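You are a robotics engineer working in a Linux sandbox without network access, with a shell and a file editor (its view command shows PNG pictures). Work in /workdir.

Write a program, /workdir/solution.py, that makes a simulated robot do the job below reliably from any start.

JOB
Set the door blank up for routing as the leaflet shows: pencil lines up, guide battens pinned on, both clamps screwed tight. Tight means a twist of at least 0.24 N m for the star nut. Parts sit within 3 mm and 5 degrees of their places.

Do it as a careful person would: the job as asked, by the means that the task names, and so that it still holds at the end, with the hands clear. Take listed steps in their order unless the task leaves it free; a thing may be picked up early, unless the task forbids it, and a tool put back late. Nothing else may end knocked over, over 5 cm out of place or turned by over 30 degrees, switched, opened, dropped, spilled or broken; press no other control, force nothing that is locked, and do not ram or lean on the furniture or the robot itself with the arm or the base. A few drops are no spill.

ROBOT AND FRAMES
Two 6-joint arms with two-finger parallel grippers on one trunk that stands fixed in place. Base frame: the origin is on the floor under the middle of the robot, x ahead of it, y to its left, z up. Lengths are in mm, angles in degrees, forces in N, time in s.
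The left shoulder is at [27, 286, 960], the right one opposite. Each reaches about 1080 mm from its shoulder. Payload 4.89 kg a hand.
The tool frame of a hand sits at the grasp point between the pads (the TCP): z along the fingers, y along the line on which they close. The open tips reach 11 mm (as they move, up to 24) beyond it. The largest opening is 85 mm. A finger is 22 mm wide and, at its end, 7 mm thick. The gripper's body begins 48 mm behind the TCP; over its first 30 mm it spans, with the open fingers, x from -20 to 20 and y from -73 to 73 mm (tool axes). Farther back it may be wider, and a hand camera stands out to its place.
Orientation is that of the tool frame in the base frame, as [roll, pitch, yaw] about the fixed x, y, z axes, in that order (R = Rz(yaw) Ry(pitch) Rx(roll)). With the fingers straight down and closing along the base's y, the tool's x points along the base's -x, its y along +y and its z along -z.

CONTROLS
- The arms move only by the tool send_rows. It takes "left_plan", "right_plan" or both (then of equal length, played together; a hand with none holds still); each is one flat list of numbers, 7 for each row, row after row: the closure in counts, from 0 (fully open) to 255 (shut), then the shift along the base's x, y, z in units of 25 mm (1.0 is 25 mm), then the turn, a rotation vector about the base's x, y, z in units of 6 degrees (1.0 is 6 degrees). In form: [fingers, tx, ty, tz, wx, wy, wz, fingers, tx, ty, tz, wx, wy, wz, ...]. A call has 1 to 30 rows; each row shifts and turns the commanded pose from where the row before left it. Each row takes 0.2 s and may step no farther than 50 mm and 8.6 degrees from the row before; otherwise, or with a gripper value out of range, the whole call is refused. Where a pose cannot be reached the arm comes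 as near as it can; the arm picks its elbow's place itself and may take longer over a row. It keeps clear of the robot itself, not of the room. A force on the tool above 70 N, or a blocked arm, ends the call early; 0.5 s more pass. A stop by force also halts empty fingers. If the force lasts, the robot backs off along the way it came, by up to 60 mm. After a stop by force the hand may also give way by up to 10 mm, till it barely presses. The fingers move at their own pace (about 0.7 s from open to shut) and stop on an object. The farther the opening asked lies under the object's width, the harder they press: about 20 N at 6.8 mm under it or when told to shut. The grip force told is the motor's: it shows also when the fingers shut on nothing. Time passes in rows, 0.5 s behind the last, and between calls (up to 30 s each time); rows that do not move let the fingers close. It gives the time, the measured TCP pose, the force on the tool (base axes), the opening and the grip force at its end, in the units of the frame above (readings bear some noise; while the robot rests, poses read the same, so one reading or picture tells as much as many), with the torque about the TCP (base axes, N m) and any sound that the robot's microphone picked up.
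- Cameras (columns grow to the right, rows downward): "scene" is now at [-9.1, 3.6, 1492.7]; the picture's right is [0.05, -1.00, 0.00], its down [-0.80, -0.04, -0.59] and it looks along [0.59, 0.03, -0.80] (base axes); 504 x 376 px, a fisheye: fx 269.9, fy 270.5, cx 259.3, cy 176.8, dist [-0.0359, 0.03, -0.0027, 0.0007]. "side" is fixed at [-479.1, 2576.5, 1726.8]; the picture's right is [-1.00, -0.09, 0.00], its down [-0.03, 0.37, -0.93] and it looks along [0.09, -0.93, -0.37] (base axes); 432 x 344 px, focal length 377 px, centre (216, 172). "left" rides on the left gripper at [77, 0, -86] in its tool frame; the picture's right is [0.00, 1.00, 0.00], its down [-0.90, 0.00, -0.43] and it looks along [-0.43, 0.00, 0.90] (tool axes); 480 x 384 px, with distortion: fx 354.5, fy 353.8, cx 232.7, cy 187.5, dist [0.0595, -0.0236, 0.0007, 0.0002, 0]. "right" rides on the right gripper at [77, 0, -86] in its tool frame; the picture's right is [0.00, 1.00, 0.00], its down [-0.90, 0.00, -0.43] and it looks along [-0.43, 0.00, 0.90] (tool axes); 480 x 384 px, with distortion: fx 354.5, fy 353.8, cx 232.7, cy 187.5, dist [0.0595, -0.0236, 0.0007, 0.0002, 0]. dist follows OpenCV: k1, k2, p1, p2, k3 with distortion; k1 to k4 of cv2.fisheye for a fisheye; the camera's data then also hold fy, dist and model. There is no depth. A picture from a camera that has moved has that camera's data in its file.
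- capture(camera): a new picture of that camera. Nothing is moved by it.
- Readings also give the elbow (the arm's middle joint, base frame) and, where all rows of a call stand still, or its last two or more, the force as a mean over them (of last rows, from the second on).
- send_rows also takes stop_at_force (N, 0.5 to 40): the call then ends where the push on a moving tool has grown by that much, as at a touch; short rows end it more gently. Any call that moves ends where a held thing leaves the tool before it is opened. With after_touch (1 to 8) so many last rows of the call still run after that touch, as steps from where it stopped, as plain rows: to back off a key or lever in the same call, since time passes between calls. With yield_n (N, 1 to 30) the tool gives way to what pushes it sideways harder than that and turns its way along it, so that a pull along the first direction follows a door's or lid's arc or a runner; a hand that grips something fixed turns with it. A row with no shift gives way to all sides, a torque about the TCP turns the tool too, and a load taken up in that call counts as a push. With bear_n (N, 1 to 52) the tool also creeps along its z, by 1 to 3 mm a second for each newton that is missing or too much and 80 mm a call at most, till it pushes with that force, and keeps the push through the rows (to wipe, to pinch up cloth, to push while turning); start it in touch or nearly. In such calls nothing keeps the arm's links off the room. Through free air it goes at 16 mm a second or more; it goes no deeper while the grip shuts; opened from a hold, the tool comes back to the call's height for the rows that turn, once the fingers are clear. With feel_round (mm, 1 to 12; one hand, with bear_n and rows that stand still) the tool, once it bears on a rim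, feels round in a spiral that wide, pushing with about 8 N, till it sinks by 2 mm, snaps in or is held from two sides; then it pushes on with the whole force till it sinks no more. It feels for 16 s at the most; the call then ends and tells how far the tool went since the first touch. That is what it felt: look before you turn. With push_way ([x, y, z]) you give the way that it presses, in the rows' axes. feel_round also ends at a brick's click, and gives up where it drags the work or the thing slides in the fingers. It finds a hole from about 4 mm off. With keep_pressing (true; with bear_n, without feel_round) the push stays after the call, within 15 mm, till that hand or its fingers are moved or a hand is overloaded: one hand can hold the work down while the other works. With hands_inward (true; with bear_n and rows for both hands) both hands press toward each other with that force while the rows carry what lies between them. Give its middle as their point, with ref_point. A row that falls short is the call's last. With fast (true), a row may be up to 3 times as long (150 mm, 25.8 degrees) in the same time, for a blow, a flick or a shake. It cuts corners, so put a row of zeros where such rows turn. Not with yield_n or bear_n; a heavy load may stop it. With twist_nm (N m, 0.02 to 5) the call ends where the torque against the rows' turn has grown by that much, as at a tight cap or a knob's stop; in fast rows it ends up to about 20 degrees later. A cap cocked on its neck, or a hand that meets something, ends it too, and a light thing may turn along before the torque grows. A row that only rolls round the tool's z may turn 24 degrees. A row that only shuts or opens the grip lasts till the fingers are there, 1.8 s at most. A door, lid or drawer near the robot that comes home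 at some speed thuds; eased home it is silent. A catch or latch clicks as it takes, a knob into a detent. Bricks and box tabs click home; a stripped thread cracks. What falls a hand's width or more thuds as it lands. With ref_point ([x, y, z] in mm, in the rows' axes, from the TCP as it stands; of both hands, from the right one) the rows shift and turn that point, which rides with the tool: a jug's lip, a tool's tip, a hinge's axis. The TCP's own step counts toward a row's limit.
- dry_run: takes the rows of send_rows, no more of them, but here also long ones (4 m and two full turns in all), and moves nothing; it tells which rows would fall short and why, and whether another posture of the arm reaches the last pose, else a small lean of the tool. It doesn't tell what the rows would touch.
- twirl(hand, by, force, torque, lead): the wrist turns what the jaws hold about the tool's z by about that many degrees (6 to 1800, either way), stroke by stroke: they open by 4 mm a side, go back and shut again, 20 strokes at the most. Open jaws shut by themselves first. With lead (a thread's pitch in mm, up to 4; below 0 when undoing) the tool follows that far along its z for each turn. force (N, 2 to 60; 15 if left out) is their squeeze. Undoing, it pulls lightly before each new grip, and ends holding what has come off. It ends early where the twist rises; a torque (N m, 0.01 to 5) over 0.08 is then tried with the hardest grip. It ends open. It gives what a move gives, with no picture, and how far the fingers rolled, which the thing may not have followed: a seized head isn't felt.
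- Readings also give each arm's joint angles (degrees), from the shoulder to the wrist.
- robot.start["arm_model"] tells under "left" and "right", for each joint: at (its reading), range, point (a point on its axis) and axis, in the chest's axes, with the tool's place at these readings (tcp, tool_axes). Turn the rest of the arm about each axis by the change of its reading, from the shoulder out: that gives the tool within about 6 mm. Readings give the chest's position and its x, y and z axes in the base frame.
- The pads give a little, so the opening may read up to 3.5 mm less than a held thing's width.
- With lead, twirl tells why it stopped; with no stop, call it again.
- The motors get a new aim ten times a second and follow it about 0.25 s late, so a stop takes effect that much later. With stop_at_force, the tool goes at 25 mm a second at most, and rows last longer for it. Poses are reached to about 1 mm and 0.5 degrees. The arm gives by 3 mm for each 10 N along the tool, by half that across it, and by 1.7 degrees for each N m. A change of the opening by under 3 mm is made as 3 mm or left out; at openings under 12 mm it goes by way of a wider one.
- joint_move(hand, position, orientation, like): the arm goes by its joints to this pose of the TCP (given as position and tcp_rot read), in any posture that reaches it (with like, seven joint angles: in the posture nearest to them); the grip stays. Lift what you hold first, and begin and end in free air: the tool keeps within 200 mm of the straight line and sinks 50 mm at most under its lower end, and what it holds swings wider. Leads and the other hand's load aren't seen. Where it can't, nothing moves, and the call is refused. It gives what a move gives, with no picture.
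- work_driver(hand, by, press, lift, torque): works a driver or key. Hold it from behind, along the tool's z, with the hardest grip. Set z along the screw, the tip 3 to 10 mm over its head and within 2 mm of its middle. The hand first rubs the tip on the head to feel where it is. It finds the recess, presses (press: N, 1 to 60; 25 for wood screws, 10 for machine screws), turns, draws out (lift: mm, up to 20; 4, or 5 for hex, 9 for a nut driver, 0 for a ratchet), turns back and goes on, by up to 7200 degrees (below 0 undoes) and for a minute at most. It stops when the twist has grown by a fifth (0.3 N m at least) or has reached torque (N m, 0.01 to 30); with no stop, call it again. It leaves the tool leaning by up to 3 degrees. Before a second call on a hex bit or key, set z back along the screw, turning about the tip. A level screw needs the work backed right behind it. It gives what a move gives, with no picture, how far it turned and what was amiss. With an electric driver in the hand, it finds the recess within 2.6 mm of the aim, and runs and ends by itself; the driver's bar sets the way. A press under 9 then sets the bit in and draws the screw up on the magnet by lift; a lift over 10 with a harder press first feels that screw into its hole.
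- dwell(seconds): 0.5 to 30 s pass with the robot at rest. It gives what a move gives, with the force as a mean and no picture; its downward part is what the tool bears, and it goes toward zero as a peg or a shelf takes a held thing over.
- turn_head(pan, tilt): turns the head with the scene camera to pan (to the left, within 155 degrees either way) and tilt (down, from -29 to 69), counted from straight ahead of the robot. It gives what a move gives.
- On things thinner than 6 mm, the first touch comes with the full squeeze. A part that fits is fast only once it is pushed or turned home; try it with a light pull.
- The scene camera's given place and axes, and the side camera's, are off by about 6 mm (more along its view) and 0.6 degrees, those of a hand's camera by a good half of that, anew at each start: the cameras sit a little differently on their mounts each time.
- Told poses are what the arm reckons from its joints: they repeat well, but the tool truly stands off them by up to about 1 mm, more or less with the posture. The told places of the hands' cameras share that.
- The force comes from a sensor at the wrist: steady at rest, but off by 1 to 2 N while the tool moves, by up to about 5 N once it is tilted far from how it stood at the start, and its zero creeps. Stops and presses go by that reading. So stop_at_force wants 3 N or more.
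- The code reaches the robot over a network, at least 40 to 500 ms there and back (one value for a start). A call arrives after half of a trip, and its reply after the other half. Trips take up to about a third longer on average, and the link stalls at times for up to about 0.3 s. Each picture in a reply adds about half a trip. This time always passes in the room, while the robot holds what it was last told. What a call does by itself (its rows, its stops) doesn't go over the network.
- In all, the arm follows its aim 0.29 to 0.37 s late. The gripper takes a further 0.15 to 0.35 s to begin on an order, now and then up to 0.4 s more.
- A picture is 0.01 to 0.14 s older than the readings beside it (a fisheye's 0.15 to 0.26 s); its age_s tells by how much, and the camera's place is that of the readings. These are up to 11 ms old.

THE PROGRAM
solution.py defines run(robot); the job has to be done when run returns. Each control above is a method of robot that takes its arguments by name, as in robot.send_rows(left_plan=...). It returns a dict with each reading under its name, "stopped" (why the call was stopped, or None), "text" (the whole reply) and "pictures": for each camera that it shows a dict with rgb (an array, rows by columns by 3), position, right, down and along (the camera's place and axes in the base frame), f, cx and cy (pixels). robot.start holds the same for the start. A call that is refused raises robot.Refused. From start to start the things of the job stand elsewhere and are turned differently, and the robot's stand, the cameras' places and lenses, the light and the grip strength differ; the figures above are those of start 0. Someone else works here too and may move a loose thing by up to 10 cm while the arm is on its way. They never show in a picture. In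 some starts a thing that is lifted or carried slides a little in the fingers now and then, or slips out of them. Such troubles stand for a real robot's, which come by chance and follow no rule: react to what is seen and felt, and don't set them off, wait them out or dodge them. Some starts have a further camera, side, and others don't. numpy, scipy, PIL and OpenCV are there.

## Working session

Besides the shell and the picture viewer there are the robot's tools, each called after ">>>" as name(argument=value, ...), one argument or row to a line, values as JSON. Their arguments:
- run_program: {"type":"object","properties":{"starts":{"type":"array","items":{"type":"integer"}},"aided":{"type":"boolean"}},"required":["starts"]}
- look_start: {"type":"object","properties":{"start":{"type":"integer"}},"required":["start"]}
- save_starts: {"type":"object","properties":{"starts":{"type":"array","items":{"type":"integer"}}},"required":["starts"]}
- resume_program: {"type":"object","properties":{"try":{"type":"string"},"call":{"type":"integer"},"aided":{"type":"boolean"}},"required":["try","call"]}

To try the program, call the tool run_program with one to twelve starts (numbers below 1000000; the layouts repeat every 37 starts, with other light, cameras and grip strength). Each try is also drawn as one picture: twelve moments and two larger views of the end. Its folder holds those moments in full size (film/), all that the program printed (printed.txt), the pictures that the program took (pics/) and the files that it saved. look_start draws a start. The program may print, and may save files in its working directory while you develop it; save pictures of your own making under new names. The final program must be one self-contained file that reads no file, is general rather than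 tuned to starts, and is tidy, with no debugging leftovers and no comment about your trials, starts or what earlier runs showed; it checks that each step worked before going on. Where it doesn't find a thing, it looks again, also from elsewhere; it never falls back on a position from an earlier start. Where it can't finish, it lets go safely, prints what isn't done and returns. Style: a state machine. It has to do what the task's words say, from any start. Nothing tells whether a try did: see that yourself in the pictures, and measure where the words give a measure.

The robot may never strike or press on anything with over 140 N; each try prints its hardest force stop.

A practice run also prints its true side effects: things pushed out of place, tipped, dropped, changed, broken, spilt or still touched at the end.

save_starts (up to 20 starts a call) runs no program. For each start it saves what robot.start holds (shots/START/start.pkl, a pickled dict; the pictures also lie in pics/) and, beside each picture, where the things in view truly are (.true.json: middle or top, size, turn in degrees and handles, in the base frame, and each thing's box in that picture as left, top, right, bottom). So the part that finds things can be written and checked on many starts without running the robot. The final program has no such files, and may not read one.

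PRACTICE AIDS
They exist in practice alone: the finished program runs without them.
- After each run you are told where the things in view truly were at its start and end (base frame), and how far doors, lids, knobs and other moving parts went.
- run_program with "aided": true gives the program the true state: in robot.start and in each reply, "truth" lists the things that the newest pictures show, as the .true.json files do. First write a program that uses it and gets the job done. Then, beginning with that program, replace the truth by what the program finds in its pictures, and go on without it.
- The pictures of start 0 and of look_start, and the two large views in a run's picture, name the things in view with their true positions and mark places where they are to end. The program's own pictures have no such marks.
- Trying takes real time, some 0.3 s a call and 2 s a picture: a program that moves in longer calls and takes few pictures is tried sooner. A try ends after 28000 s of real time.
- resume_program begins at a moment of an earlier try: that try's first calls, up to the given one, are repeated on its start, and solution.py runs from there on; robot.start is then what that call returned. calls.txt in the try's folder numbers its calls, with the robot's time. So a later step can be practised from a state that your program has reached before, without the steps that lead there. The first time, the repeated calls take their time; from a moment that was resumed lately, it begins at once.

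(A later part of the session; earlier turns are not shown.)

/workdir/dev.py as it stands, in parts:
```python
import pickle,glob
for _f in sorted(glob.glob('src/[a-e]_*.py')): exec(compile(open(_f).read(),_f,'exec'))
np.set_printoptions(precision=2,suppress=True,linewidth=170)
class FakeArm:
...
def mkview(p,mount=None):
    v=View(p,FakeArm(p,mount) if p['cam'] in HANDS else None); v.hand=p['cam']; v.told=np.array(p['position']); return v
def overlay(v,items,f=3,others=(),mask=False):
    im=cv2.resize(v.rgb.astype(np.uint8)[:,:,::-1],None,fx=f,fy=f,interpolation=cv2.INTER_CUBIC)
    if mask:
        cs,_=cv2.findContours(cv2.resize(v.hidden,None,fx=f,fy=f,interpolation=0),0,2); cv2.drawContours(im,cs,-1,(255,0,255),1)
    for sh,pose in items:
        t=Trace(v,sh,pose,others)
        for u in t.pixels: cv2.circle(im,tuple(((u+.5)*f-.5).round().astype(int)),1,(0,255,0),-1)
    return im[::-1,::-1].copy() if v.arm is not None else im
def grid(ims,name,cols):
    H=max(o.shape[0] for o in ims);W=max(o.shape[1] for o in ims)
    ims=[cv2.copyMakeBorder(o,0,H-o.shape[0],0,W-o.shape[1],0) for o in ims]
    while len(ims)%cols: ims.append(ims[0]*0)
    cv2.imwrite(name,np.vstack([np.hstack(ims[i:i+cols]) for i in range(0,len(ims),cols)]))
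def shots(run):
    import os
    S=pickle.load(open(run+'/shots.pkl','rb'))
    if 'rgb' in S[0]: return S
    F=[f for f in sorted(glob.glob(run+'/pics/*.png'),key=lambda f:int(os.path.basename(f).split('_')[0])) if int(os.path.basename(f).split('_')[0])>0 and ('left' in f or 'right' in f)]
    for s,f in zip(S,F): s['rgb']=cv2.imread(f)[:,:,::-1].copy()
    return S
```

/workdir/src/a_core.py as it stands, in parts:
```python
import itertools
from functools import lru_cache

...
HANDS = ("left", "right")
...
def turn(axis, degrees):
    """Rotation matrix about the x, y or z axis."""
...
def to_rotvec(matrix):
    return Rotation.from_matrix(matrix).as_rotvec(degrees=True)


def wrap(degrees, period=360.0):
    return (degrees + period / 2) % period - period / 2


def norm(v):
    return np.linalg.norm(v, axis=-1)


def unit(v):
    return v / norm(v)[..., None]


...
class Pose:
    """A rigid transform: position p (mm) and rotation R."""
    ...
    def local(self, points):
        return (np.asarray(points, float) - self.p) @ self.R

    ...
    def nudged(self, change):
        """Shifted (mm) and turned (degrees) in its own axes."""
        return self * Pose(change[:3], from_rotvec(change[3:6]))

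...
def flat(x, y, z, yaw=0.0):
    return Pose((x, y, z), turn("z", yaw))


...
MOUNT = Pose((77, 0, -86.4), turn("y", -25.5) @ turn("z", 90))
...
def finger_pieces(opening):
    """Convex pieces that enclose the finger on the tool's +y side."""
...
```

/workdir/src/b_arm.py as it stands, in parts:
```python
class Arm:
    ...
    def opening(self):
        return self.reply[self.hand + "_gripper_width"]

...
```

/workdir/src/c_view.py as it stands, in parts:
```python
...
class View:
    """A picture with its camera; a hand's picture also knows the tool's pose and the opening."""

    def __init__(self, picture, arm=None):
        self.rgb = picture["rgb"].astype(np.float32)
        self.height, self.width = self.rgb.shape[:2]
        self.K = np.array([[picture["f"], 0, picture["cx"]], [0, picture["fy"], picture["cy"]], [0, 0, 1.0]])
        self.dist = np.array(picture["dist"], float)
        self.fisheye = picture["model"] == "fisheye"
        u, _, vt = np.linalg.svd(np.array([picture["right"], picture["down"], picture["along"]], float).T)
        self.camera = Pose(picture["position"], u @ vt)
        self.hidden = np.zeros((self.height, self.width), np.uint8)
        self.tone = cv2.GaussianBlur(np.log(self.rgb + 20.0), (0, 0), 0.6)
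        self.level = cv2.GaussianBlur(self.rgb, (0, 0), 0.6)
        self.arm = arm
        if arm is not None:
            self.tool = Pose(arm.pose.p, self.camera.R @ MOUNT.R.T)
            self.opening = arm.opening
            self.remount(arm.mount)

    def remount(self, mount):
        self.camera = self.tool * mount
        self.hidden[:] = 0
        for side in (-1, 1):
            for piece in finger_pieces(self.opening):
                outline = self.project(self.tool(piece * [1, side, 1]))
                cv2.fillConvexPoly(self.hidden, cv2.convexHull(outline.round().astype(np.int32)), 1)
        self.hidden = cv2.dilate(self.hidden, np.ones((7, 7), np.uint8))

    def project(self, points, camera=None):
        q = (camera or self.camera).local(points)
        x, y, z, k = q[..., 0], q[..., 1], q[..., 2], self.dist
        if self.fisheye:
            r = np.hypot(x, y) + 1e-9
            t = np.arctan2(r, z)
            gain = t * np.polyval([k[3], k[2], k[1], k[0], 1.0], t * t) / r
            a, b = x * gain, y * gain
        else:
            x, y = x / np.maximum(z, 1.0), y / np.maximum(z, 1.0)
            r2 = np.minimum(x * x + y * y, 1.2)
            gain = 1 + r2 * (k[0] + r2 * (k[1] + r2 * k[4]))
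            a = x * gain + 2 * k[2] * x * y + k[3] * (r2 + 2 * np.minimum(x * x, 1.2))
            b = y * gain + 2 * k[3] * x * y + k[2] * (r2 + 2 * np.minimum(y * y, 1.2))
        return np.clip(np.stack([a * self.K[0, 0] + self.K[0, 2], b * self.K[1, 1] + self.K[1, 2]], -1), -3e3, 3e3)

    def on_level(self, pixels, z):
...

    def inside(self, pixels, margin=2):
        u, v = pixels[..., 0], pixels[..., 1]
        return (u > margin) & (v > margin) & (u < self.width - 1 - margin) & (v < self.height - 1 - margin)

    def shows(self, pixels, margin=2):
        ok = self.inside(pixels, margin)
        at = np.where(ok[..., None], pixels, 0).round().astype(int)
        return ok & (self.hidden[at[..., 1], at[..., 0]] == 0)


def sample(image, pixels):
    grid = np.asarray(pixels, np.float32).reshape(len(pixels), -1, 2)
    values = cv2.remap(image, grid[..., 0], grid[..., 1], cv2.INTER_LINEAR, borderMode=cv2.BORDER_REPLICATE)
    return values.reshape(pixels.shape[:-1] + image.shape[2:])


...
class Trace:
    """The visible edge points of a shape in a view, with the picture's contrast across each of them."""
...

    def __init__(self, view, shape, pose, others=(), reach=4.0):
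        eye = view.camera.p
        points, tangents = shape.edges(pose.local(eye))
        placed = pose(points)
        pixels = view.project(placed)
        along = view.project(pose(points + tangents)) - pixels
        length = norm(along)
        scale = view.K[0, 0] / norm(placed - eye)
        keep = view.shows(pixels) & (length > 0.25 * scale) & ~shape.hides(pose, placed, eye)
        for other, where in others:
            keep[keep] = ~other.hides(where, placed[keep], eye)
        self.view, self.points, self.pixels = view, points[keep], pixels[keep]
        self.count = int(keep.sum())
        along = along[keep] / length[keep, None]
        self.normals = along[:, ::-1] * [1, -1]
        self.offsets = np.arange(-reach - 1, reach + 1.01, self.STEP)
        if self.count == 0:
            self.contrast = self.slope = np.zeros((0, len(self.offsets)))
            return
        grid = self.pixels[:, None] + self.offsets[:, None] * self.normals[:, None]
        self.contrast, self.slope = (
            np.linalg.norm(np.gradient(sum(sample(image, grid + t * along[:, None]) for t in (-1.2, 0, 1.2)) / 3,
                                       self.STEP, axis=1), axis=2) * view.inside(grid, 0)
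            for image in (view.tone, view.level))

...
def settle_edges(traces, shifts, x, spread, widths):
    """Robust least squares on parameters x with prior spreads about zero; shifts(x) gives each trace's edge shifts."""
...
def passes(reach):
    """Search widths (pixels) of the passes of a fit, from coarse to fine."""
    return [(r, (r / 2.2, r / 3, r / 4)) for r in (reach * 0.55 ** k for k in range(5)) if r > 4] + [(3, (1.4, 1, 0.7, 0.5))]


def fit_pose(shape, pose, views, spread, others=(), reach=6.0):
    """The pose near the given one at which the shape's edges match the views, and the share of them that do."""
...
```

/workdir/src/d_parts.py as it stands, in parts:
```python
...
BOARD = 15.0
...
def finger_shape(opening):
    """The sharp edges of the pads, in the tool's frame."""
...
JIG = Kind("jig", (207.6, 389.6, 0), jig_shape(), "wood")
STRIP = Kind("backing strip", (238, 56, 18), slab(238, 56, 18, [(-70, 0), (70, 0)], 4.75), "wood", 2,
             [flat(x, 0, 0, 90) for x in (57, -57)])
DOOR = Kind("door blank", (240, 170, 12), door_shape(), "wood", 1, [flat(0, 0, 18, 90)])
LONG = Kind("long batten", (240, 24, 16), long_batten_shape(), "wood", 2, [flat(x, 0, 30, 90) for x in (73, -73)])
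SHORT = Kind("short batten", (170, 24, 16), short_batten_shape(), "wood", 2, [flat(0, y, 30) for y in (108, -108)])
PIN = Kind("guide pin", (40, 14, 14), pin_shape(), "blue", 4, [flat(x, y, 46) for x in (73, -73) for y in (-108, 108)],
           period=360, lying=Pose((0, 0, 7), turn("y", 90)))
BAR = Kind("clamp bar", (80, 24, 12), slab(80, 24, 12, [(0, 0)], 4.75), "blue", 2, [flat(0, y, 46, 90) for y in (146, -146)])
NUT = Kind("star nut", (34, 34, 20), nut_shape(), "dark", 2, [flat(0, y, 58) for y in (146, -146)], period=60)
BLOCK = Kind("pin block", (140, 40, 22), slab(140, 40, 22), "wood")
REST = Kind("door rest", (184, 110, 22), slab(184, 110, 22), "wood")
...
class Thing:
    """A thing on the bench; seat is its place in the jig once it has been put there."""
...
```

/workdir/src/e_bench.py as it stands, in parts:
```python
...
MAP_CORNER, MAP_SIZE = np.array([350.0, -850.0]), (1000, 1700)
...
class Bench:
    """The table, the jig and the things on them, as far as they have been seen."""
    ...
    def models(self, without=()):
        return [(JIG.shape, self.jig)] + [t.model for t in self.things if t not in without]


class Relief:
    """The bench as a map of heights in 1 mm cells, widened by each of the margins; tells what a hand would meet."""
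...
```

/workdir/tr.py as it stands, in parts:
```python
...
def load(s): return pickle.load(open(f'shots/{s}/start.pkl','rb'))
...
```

View /workdir/v/a.png

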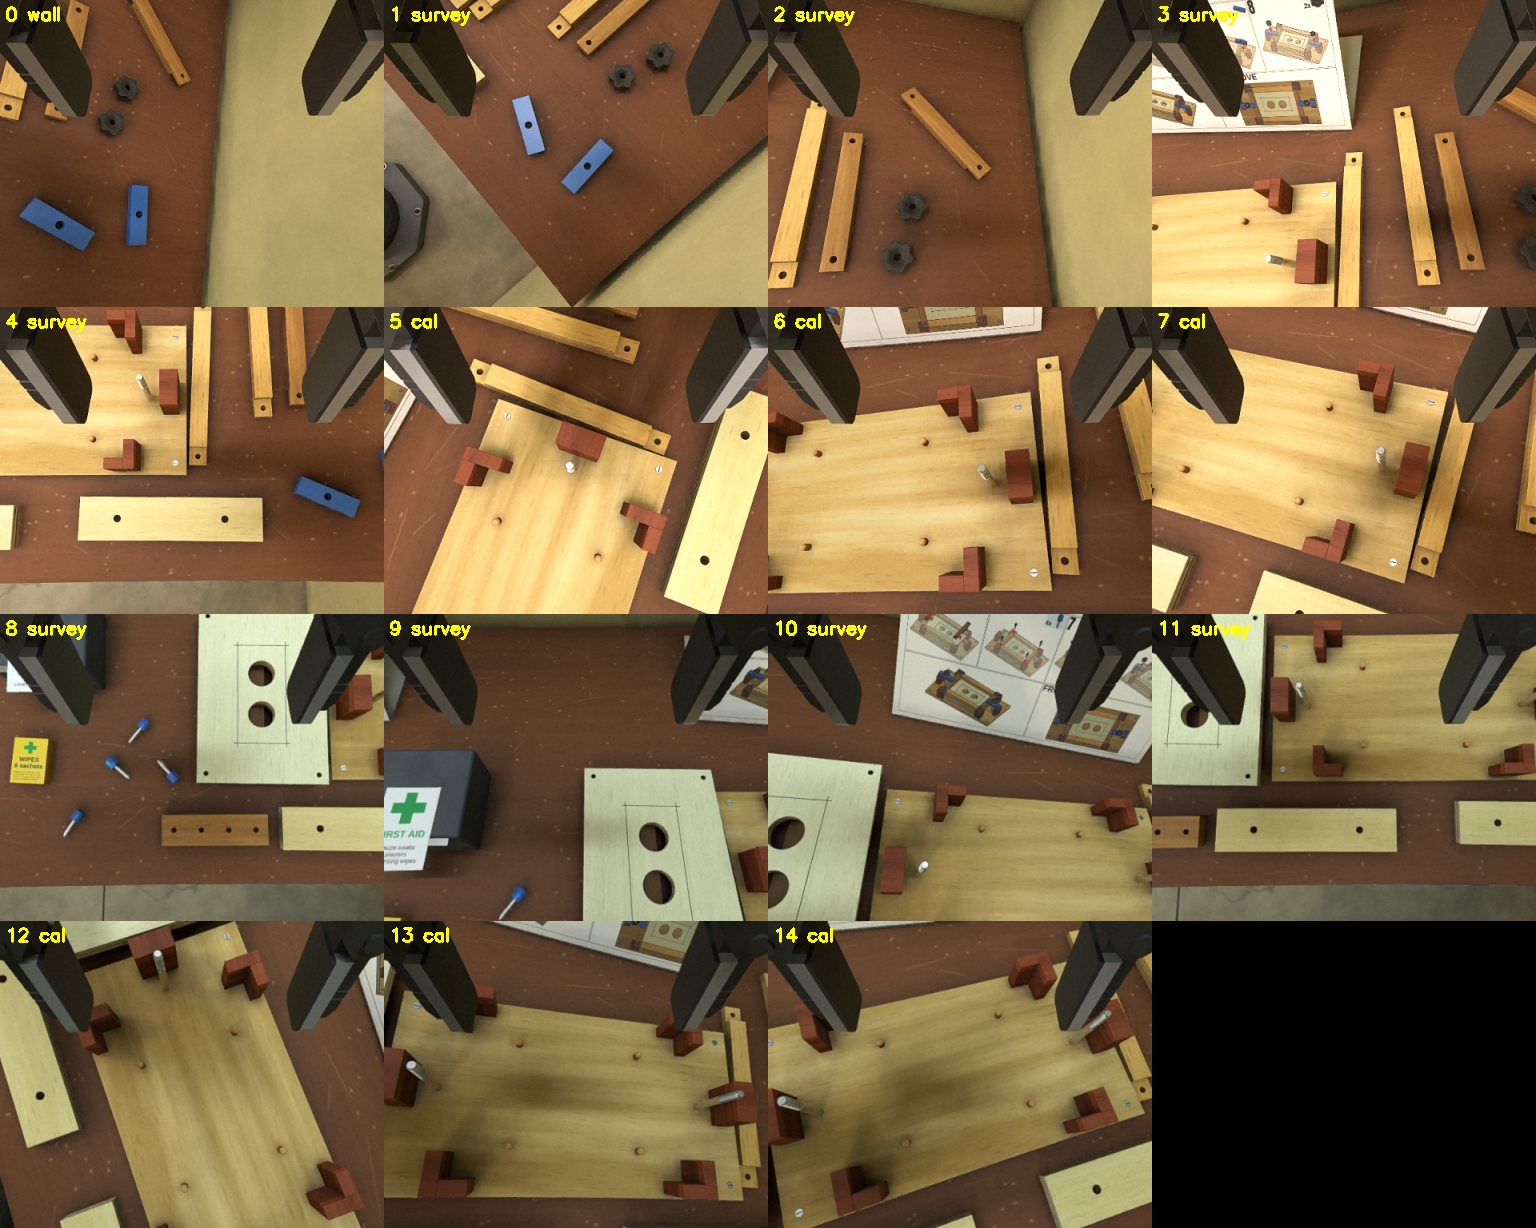

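```bash
cd /workdir && sed -i "s#src/\[a-e\]_\*.py#src/[a-g]_*.py#" dev.py && python3 - <<'EOF'
s=open('/workdir/src/c_view.py').read()
s=s.replace('''    def remount(self, mount):
        self.camera = self.tool * mount
        self.hidden[:] = 0
        for side in (-1, 1):
            for piece in finger_pieces(self.opening):
                outline = self.project(self.tool(piece * [1, side, 1]))
                cv2.fillConvexPoly(self.hidden, cv2.convexHull(outline.round().astype(np.int32)), 1)
        self.hidden = cv2.dilate(self.hidden, np.ones((7, 7), np.uint8))
''','''    def remount(self, mount):
        self.camera = self.tool * mount
        pieces = [self.tool(piece * [1, side, 1]) for side in (-1, 1) for piece in finger_pieces(self.opening)]
        self.hidden = self.silhouette(pieces, 3)

    def silhouette(self, hulls, grow):
        """The pixels that these convex solids cover, widened by so many."""
        mask = np.zeros((self.height, self.width), np.uint8)
        for hull in hulls:
            cv2.fillConvexPoly(mask, cv2.convexHull(self.project(hull).round().astype(np.int32)), 1)
        return cv2.dilate(mask, np.ones((2 * grow + 1,) * 2, np.uint8)) > 0

    @cached_property
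    def colours(self):
        """Masks of the table and of the parts' colours, told from the table's own hue and brightness."""
        logs = np.log(cv2.GaussianBlur(self.rgb, (0, 0), 1.0) + 6.0)
        tones = np.dstack([logs[..., 0] - logs[..., 1], logs[..., 1] - logs[..., 2], logs[..., 1]])
        brown = (tones[..., 0] > tones[..., 1]) & (tones[..., 0] > 0.2) & ~self.hidden
        table = np.median(tones[brown], 0) if brown.mean() > 0.05 else (0.5, 0.3, np.median(tones[..., 2]) - 0.9)
        red, yellow, light = np.moveaxis(tones - table, 2, 0)
        return {"table": ((np.abs(red) < 0.17) & (np.abs(yellow) < 0.17) & (light < 0.6)) | (light < -1.0),
                "wood": ((yellow - red > 0.17) & (yellow > -0.1) & (light > -0.1)) | ((light > 0.6) & (red + yellow > -1)),
                "blue": red + yellow < -1.05,
                "dark": (red < -0.18) & (yellow < -0.08) & (red + yellow > -1.05) & (light < 0.45)}
''')
a=s.index('    def __init__(self, picture'); b=s.index('    def remount')
s=s[:a]+'''    def __init__(self, picture, arm):
        self.rgb = picture["rgb"].astype(np.float32)
        self.height, self.width = self.rgb.shape[:2]
        self.K = np.array([[picture["f"], 0, picture["cx"]], [0, picture["fy"], picture["cy"]], [0, 0, 1.0]])
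        self.dist = np.array(picture["dist"], float)
        self.tone = cv2.GaussianBlur(np.log(self.rgb + 20.0), (0, 0), 0.6)
        self.level = cv2.GaussianBlur(self.rgb, (0, 0), 0.6)
        u, _, vt = np.linalg.svd(np.array([picture["right"], picture["down"], picture["along"]], float).T)
        self.tool = Pose(arm.pose.p, u @ vt @ MOUNT.R.T)
        self.hand, self.opening = arm.hand, arm.opening
        self.remount(arm.mount)

'''+s[b:]
s=s.replace('''"""A picture with its camera; a hand's picture also knows the tool's pose and the opening."""''','''"""A hand camera's picture, with the pose of the tool and the camera."""''')
a=s.index('    def project'); b=s.index('    def inside')
s=s[:a]+'''    def project(self, points, camera=None):
        q, k = (camera or self.camera).local(points), self.dist
        x, y = q[..., 0] / np.maximum(q[..., 2], 1.0), q[..., 1] / np.maximum(q[..., 2], 1.0)
        r2 = np.minimum(x * x + y * y, 1.2)
        gain = 1 + r2 * (k[0] + r2 * (k[1] + r2 * k[4]))
        a = x * gain + 2 * k[2] * x * y + k[3] * (r2 + 2 * np.minimum(x * x, 1.2))
        b = y * gain + 2 * k[3] * x * y + k[2] * (r2 + 2 * np.minimum(y * y, 1.2))
        return np.clip(np.stack([a * self.K[0, 0] + self.K[0, 2], b * self.K[1, 1] + self.K[1, 2]], -1), -3e3, 3e3)

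    def on_level(self, pixels, z):
        """Where the rays through these pixels meet the height z."""
        pixels = np.asarray(pixels, float).reshape(-1, 1, 2)
        rays = np.c_[cv2.undistortPoints(pixels, self.K, self.dist).reshape(-1, 2), np.ones(len(pixels))] @ self.camera.R.T
        return self.camera.p + rays * ((z - self.camera.p[2]) / np.minimum(rays[:, 2], -1e-3))[:, None]

'''+s[b:]
s=s.replace('''        return ok & (self.hidden[at[..., 1], at[..., 0]] == 0)''','''        return ok & ~self.hidden[at[..., 1], at[..., 0]]''')
s=s.replace('def __init__(self, view, shape, pose, others=(), reach=4.0):','def __init__(self, view, shape, pose, others=(), reach=4.0, masked=True):')
s=s.replace('keep = view.shows(pixels) & (length','keep = (view.shows if masked else view.inside)(pixels) & (length')
open('/workdir/src/c_view.py','w').write(s)
s=open('/workdir/src/a_core.py').read()
s=s.replace('from functools import lru_cache','from functools import cached_property, lru_cache')
open('/workdir/src/a_core.py','w').write(s)
s=open('/workdir/dev.py').read()
s=s.replace("v=View(p,FakeArm(p,mount) if p['cam'] in HANDS else None); v.hand=p['cam']; v.told=np.array(p['position']); return v","v=View(p,FakeArm(p,mount or (Pose(*p['mount']) if 'mount' in p else None))); v.truth=p.get('truth'); return v")
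s=s.replace("cv2.resize(v.hidden,None","cv2.resize(v.hidden.astype(np.uint8),None").replace(" if v.arm is not None else im","")
open('/workdir/dev.py','w').write(s)
EOF
cat > src/f_find.py <<'EOF'


# ---------------------------------------------------------------- finding things

CELL = 2.0
ON_TABLE = (6, 6, 0.3, 0, 0, 5)
PIN_FREEDOM = (1.0, 4, 4, 12, 4, 0)


def hulls_of(models):
    return [pose(hull) for shape, pose in models for hull in shape.hulls()]


class Mosaic:
    """The views laid on a level plane in cells of 2 mm, leaving out what the fingers and known things cover."""

    def __init__(self, views, z, known=(), grow=1):
        rim = np.vstack([v.on_level([(0, 0), (v.width, 0), (0, v.height), (v.width, v.height)], z) for v in views])
        self.corner = np.maximum(rim[:, :2].min(0), (480, -800)) // CELL * CELL
        far = np.maximum(np.minimum(rim[:, :2].max(0), (1250, 800)), self.corner + 20)
        x, y = np.meshgrid(*(np.arange(a, b, CELL) for a, b in zip(self.corner, far)), indexing="ij")
        points, hulls = np.dstack([x, y, np.full_like(x, z)]), hulls_of(known)
        self.views, self.pixels, self.weights = views, [], []
        for view in views:
            pixels = view.project(points)
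            free = sample((~(view.hidden | view.silhouette(hulls, grow))).astype(np.float32), pixels) > 0.9
            self.pixels.append(pixels)
            self.weights.append((free & view.inside(pixels)) * unit(view.camera.p - points)[..., 2] ** 16)
        self.seen = sum(self.weights) > 0

    def layers(self, colour):
        return [sample(v.colours[colour].astype(np.float32), pixels) for v, pixels in zip(self.views, self.pixels)]

    def share(self, colour):
        """How much of each cell has this colour, with the most upright views counting most."""
        total = sum(w * layer for w, layer in zip(self.weights, self.layers(colour)))
        return (total / np.maximum(sum(self.weights), 1e-30)).astype(np.float32)

    def place(self, cell):
        return self.corner + CELL * np.asarray(cell, float)


def rectangles(mosaic, kind, limit):
    """Places (x, y, yaw) where a patch of the kind's size and colour stands free, the best first."""
    both = np.dstack([mosaic.share(kind.colour), mosaic.seen.astype(np.float32)])
    if both[..., 0].sum() < 0.4 * kind.size[0] * kind.size[1] / CELL ** 2:
        return []
    length, width = (max(1, int(s / CELL) - 3) for s in kind.size[:2])
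    ends, sides = (int(s / 2 / CELL) + 3 for s in kind.size[:2])
    side, found = int(np.hypot(*both.shape[:2])), []
    for yaw in np.arange(0, min(kind.period, 180), np.clip(500 / kind.size[0], 2, 15)):
        spin = turn("z", yaw)[:2, :2]
        shift = np.array(both.shape[:2]) / 2 - spin @ (side / 2, side / 2)
        turned = cv2.warpAffine(both, np.c_[spin[::-1, ::-1], shift[::-1]], (side, side), flags=cv2.WARP_INVERSE_MAP)
        filled, seen = cv2.split(cv2.blur(turned, (width, length)))
        across, along = cv2.blur(turned[..., 0], (width, 2)), cv2.blur(turned[..., 0], (2, length))
        border = (np.maximum(np.roll(across, ends, 0), np.roll(across, -ends, 0))
                  + np.maximum(np.roll(along, sides, 1), np.roll(along, -sides, 1)))
        score = (filled / np.maximum(seen, 0.55) - 0.4 * border + 0.2 * (seen - 1)).astype(np.float32)
        for _ in range(limit):
            _, best, _, (column, row) = cv2.minMaxLoc(score)
            if best < 0.45:
                break
            found.append((best, *mosaic.place(spin @ (row, column) + shift), yaw))
            score[max(0, row - ends):row + ends, max(0, column - sides):column + sides] = 0
    kept = []
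    for _, x, y, yaw in sorted(found, reverse=True):
        if not any((np.abs(flat(a, b, 0, c).local((x, y, 0))[:2]) < kind.size[:2] * 0.6).all() for a, b, c in kept):
            kept.append((x, y, yaw))
    return kept[:limit]


def nearest_views(views, point, count=3):
    """Those views that show the point best."""
    showing = [v for v in views if v.inside(v.project(point), -40)]
    return sorted(showing, key=lambda v: norm(v.project(point) - (v.width / 2, v.height * 0.4)))[:count]


def find_flat(kind, views, table, known):
    """Things of a kind that lie flat on the table (the door: on its rest), apart from the known models."""
    level = table + (REST.size[2] if kind is DOOR else 0)
    things = []
    for x, y, yaw in rectangles(Mosaic(views, level + 0.7 * kind.size[2], known), kind, kind.count + 2):
        near = nearest_views(views, np.array([x, y, level]))
        fits = [fit_pose(kind.shape, flat(x, y, level, yaw + swing), near, ON_TABLE, known, 7.0)
                for swing in ((0, 15, 30, 45) if kind is NUT else (0,))]
        pose, support = max(fits, key=lambda fit: fit[1])
        if support > 0.55:
            things.append((support, Thing(kind, pose)))
    return [thing for _, thing in sorted(things, key=lambda item: -item[0])]


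def lying_pin(pose):
    """The same pin with its y axis level and its x axis pointing down."""
    axis = pose.R[:, 2]
    return Pose(pose.p, turn("z", np.degrees(np.arctan2(axis[1], axis[0]))) @ turn("y", pose.lean))


def find_pins(views, levels, known):
    """Pins that lie on one of the levels: a small blue patch with a shank on one side."""
    pins = []
    for view in views:
        blue = view.colours["blue"] & ~view.hidden & ~view.silhouette(hulls_of(m for m in known if m[0] in BLUE_SHAPES), 2)
        _, _, stats, centres = cv2.connectedComponentsWithStats(blue.astype(np.uint8))
        for area, centre in zip(stats[1:, cv2.CC_STAT_AREA], centres[1:]):
            scale = view.K[0, 0] / norm(view.on_level(centre, levels[0])[0] - view.camera.p)
            if not 70 < area / scale ** 2 < 420 or any(norm(view.project(p.pose((0, 0, 7))) - centre) < 9 * scale for p in pins):
                continue
            fits = [fit for level in levels for fit in pin_fits(view.on_level(centre, level + 7)[0], views, known)]
            pose, support = max(fits, key=lambda fit: fit[1], default=(None, 0))
            if support > 0.55:
                pins.append(Thing(PIN, lying_pin(pose)))
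    return pins


def pin_fits(head, views, known):
    """Fits of a pin with its head at this point, for the directions in which a shank stands out most."""
    near = [v for v in nearest_views(views, head) if v.shows(v.project(head))]
    poses = [flat(*head, yaw) * Pose((-7, 0, 0), PIN.lying.R) for yaw in range(0, 360, 8)]
    lines = np.array([[(0, y, z) for z in range(-21, -2, 2)] for y in (-5.5, 0, 5.5)], float)
    contrast = np.zeros(len(poses))
    for view in near:
        pixels = view.project(np.array([pose(lines) for pose in poses]))
        left, middle, right = np.moveaxis(sample(view.tone, pixels), 1, 0)
        contrast += (np.minimum(norm(middle - left), norm(middle - right)).clip(0, 0.5) * view.shows(pixels).all(1)).mean(1)
    peaks = [i for i in np.argsort(-contrast) if contrast[i] >= max(contrast[i - 1], contrast[(i + 1) % len(poses)], 1e-6)]
    return [fit_pose(PIN.shape, poses[i], near, PIN_FREEDOM, known, 4.5) for i in peaks[:3]]


BLUE_SHAPES = (PIN.shape, BAR.shape)


def find_jig(views, table):
    """The jig's pose, from its board's size and its edges; None where no view shows it."""
    fits = [fit_pose(JIG.shape, flat(x, y, table + BOARD, wrap(yaw, 180)), views, (10, 10, 10, 0, 0, 3), reach=14.0)
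            for x, y, yaw in rectangles(Mosaic(views, table + BOARD), JIG, 3)]
    pose, support = max(fits, key=lambda fit: fit[1], default=(None, 0))
    return pose if support > 0.25 else None


def calibrate(views, jig):
    """The camera's true mount on the hand and the jig's pose, from views of the jig and of the hand's own pads."""
    spread = (2.5, 2.5, 2.5, 0.4, 0.4, 0.4, 6, 6, 6, 0, 0, 2)
    x = np.zeros(12)
    for width, widths in passes(10.0) + passes(3.0):
        for view in views:
            view.remount(MOUNT.nudged(x))
        on_jig = [t for t in (Trace(v, JIG.shape, jig.nudged(x[6:]), reach=width) for v in views) if t.count]
        on_pads = [Trace(v, finger_shape(v.opening), v.tool, reach=1.5 * width, masked=False) for v in views[-2:]]

        def shifts(values):
            mount, pose = MOUNT.nudged(values), jig.nudged(values[6:])
            return ([t.shift(pose, t.view.tool * mount) for t in on_jig]
                    + [t.shift(t.view.tool, t.view.tool * mount) for t in on_pads])

        x, matched = settle_edges(on_jig + on_pads, shifts, x, spread, widths)
    for view in views:
        view.remount(MOUNT.nudged(x))
    return MOUNT.nudged(x), jig.nudged(x[6:]), float(matched.mean())


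def table_edge(views, table, axis):
    """The least x (axis 0) or y (axis 1) at which the views show table."""
    mosaic = Mosaic(views, table)
    counts = cv2.erode((mosaic.share("table") > 0.5).astype(np.uint8), np.ones((5, 5), np.uint8)).sum(1 - axis)
    wide = np.flatnonzero(counts * CELL > 80)
    return mosaic.corner[axis] + CELL * (wide[0] - 2) if len(wide) else None


def map_clutter(views, bench):
    """Heights for whatever else stands on the table: small things count as low, a wide board as leaning back."""
    mosaic = Mosaic(views, bench.table, bench.models(), grow=4)
    bare = np.any([(layer > 0.3) & (w > 0) for layer, w in zip(mosaic.layers("table"), mosaic.weights)], 0)
    other = (mosaic.seen & ~bare).astype(np.uint8)
    first = np.maximum((np.array([bench.front + 8, bench.wall + 24]) - mosaic.corner) // CELL, 0).astype(int)
    other[:first[0]] = other[:, :first[1]] = 0
    other = cv2.morphologyEx(other, cv2.MORPH_OPEN, np.ones((5, 5), np.uint8))
    count, labels, stats, _ = cv2.connectedComponentsWithStats(other)
    heights = np.zeros(other.shape, np.float32)
    for label in range(1, count):
        patch = labels == label
        if stats[label, cv2.CC_STAT_WIDTH] * CELL > 250:
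            heights = np.maximum(heights, np.minimum(np.cumsum(np.maximum.accumulate(patch, 0), 0) * CELL * 2.4, 280))
        else:
            heights[patch] = np.maximum(heights[patch], 85 if patch.sum() * CELL ** 2 > 5000 else 25)
    to_map = np.c_[np.eye(2) * CELL, (mosaic.corner - MAP_CORNER)[::-1]]
    return cv2.warpAffine(heights.astype(np.float32), to_map, MAP_SIZE[::-1], flags=cv2.INTER_NEAREST)


def find_things(views, bench, kinds):
    """Adds to the bench's things those of these kinds that the views show besides the known ones."""
    for kind in kinds:
        missing = kind.count - sum(t.kind is kind for t in bench.things)
        if missing > 0 and kind is PIN:
            bench.things += find_pins(views, (bench.table, bench.jig.p[2]), bench.models())[:missing]
        elif missing > 0:
            bench.things += find_flat(kind, views, bench.table, bench.models())[:missing]


SEARCH_ORDER = (DOOR, STRIP, LONG, SHORT, BLOCK, BAR, NUT, PIN)
EOF
cat >> dev.py <<'EOF'
NAMES={'door blank':DOOR,'backing strip':STRIP,'long guide batten':LONG,'short guide batten':SHORT,'guide pin':PIN,'clamp bar':BAR,'star nut':NUT,'guide pin block':BLOCK}
def centre(t): return t.pose((0,0,-6)) if t.kind is PIN else t.pose((0,0,t.kind.size[2]/2))
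def alltruth(V):
    T=[]
    for v in V:
        for t in (v.truth or []):
            if t['name'] in NAMES and not any(u['name']==t['name'] and norm(np.array(u['centre'])-t['centre'])<4 for u in T): T.append(t)
    return T
def compare(things,T):
    out=[];used=set()
    for t in T:
        c=[(norm(centre(u)-t['centre']),i) for i,u in enumerate(things) if u.kind is NAMES[t['name']]]
        d,i=min(c,default=(99,-1))
        if d>8: out.append('MISS %s %s'%(t['name'],t['centre']))
        else:
            used.add(i)
            if d>1.6: out.append('off %s %s'%(t['name'],(centre(things[i])-t['centre']).round(1)))
    return out+['EXTRA %s'%u for i,u in enumerate(things) if i not in used]
def mapimg(b):
    h=Relief(b).layers[1]; im=cv2.applyColorMap(np.clip(np.sqrt(h)*15,0,255).astype(np.uint8),cv2.COLORMAP_TURBO); im[:,int(b.wall-MAP_CORNER[1])]=255; im[int(b.front-MAP_CORNER[0])]=255
    return cv2.resize(im[200:950,100:1650][::-1,::-1],None,fx=.5,fy=.5,interpolation=cv2.INTER_AREA)
EOF
cat > t13.py <<'EOF'
exec(open('dev.py').read())
import sys,time
ims=[]
for run in sys.argv[1:]:
    S=shots(run); V=[mkview(s,MOUNT) for s in S]; t0=time.time()
    sv=[v for v,s in zip(V,S) if s['tag'] in('survey','wall')]
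    edge=table_edge(V[:1],740,1); jig=find_jig(sv,740); print(run,'edge',edge,jig,round(time.time()-t0,1))
    for h in HANDS:
        m,j,q=calibrate([v for v in V if v.hand==h],jig); print(' ',h,m.p-MOUNT.p,to_rotvec(m.R@MOUNT.R.T),j,round(q,2),round(time.time()-t0,1))
    b=Bench(j.p[2]-BOARD,table_edge(sv,740,1)-15); b.jig=j; b.front=table_edge(sv,740,0)
    find_things(sv,b,SEARCH_ORDER); b.clutter=map_clutter(sv,b); print(' ',b.wall,b.front,len(b.things),compare(b.things,alltruth(V)),round(time.time()-t0,1)); ims.append(mapimg(b))
grid(ims,'v/a.png',2)
_,M=pickle.load(open('cal0.pkl','rb')); print({h:(m[0]-MOUNT.p,to_rotvec(m[1]@MOUNT.R.T)) for h,m in M.items()})
EOF
python3 t13.py runs/006*
```

```text
runs/006_start0 edge -646.0 (839.9, -42.7, 751.4; yaw 0.05, lean 0.00) 3.1
  left [-2.08 -2.52  2.31] [-0.09  0.05 -0.35] (840.2, -39.3, 755.6; yaw 0.10, lean 0.00) 0.94 3.5
  right [ 1.84  2.05 -3.08] [-0.04 -0.26 -0.06] (840.1, -40.3, 755.3; yaw -0.02, lean 0.00) 0.92 3.9
  -659.0 596.0 16 ['MISS guide pin [765.0, 483.0, 747.0]', 'MISS guide pin [627.0, 273.0, 747.0]', 'EXTRA guide pin at (1258.9, -176.4, 747.1; yaw -111.98, lean 88.47)', 'EXTRA guide pin at (1276.9, -105.6, 762.1; yaw -103.41, lean 95.90)'] 17.3
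runs/006_start13 edge -546.0 (837.8, 61.8, 752.4; yaw 0.34, lean 0.00) 2.6
  left [ 1.72 -2.96 -1.93] [-0.16 -0.53  0.29] (839.9, 59.5, 755.2; yaw -0.04, lean 0.00) 0.94 2.9
  right [-6.68 -0.46  4.75] [-0.24 -0.08  0.07] (840.1, 59.7, 755.5; yaw 0.06, lean 0.00) 0.97 3.2
  -559.0 596.0 16 ['MISS guide pin [807.0, 521.0, 747.0]', 'MISS guide pin [753.0, 547.0, 747.0]', 'EXTRA guide pin at (1234.2, 47.9, 759.8; yaw 65.00, lean 87.96)', 'EXTRA guide pin at (1326.6, 62.6, 762.4; yaw 47.79, lean 88.75)'] 17.6
{'left': (array([-2.13, -2.2 ,  2.41]), array([-0.02,  0.02, -0.21])), 'right': (array([ 1.81,  2.  , -2.97]), array([-0.07, -0.26, -0.06]))}
```

View /workdir/v/a.png

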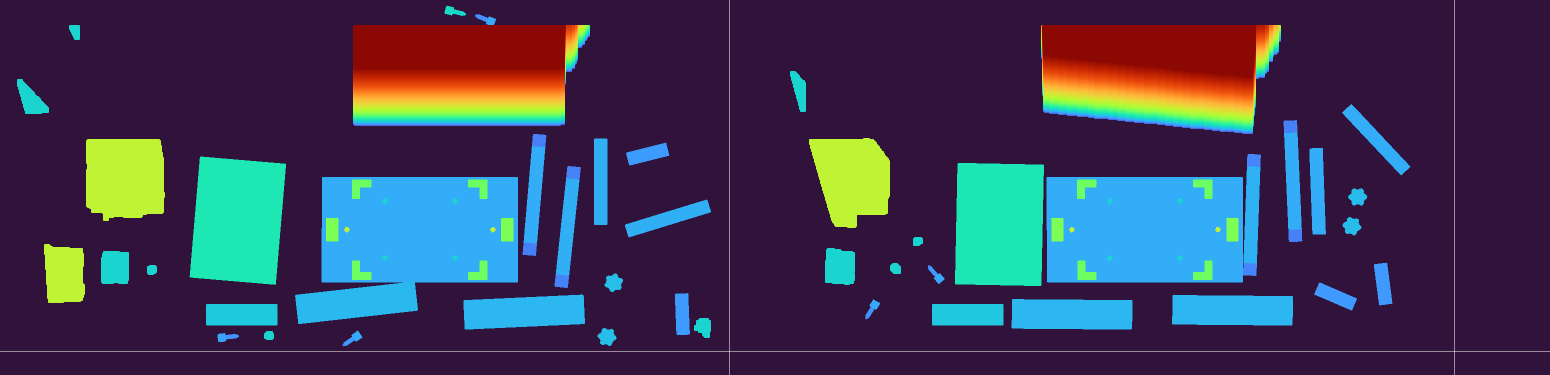

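```bash
cd /workdir && cat > t14.py <<'EOF'
exec(open('dev.py').read())
import sys
S=shots(sys.argv[1]); ims=[]
for i in eval(sys.argv[2]):
    v=mkview(S[i]); c=v.colours; m=np.zeros(v.rgb.shape,np.uint8)+np.array([255,0,255],np.uint8)
    for k,col in (('table',(40,60,110)),('wood',(120,220,240)),('dark',(0,0,0)),('blue',(255,100,0))): m[c[k]]=col
    m[v.hidden]//=3
    ims+=[v.rgb.astype(np.uint8)[::-1,::-1,::-1],m[::-1,::-1]]
grid([cv2.resize(i,None,fx=.8,fy=.8,interpolation=cv2.INTER_AREA) for i in ims],'v/a.png',4)
EOF
python3 t14.py runs/006_start0 "(0,1,2,8)"
```

```text
(no output)
```

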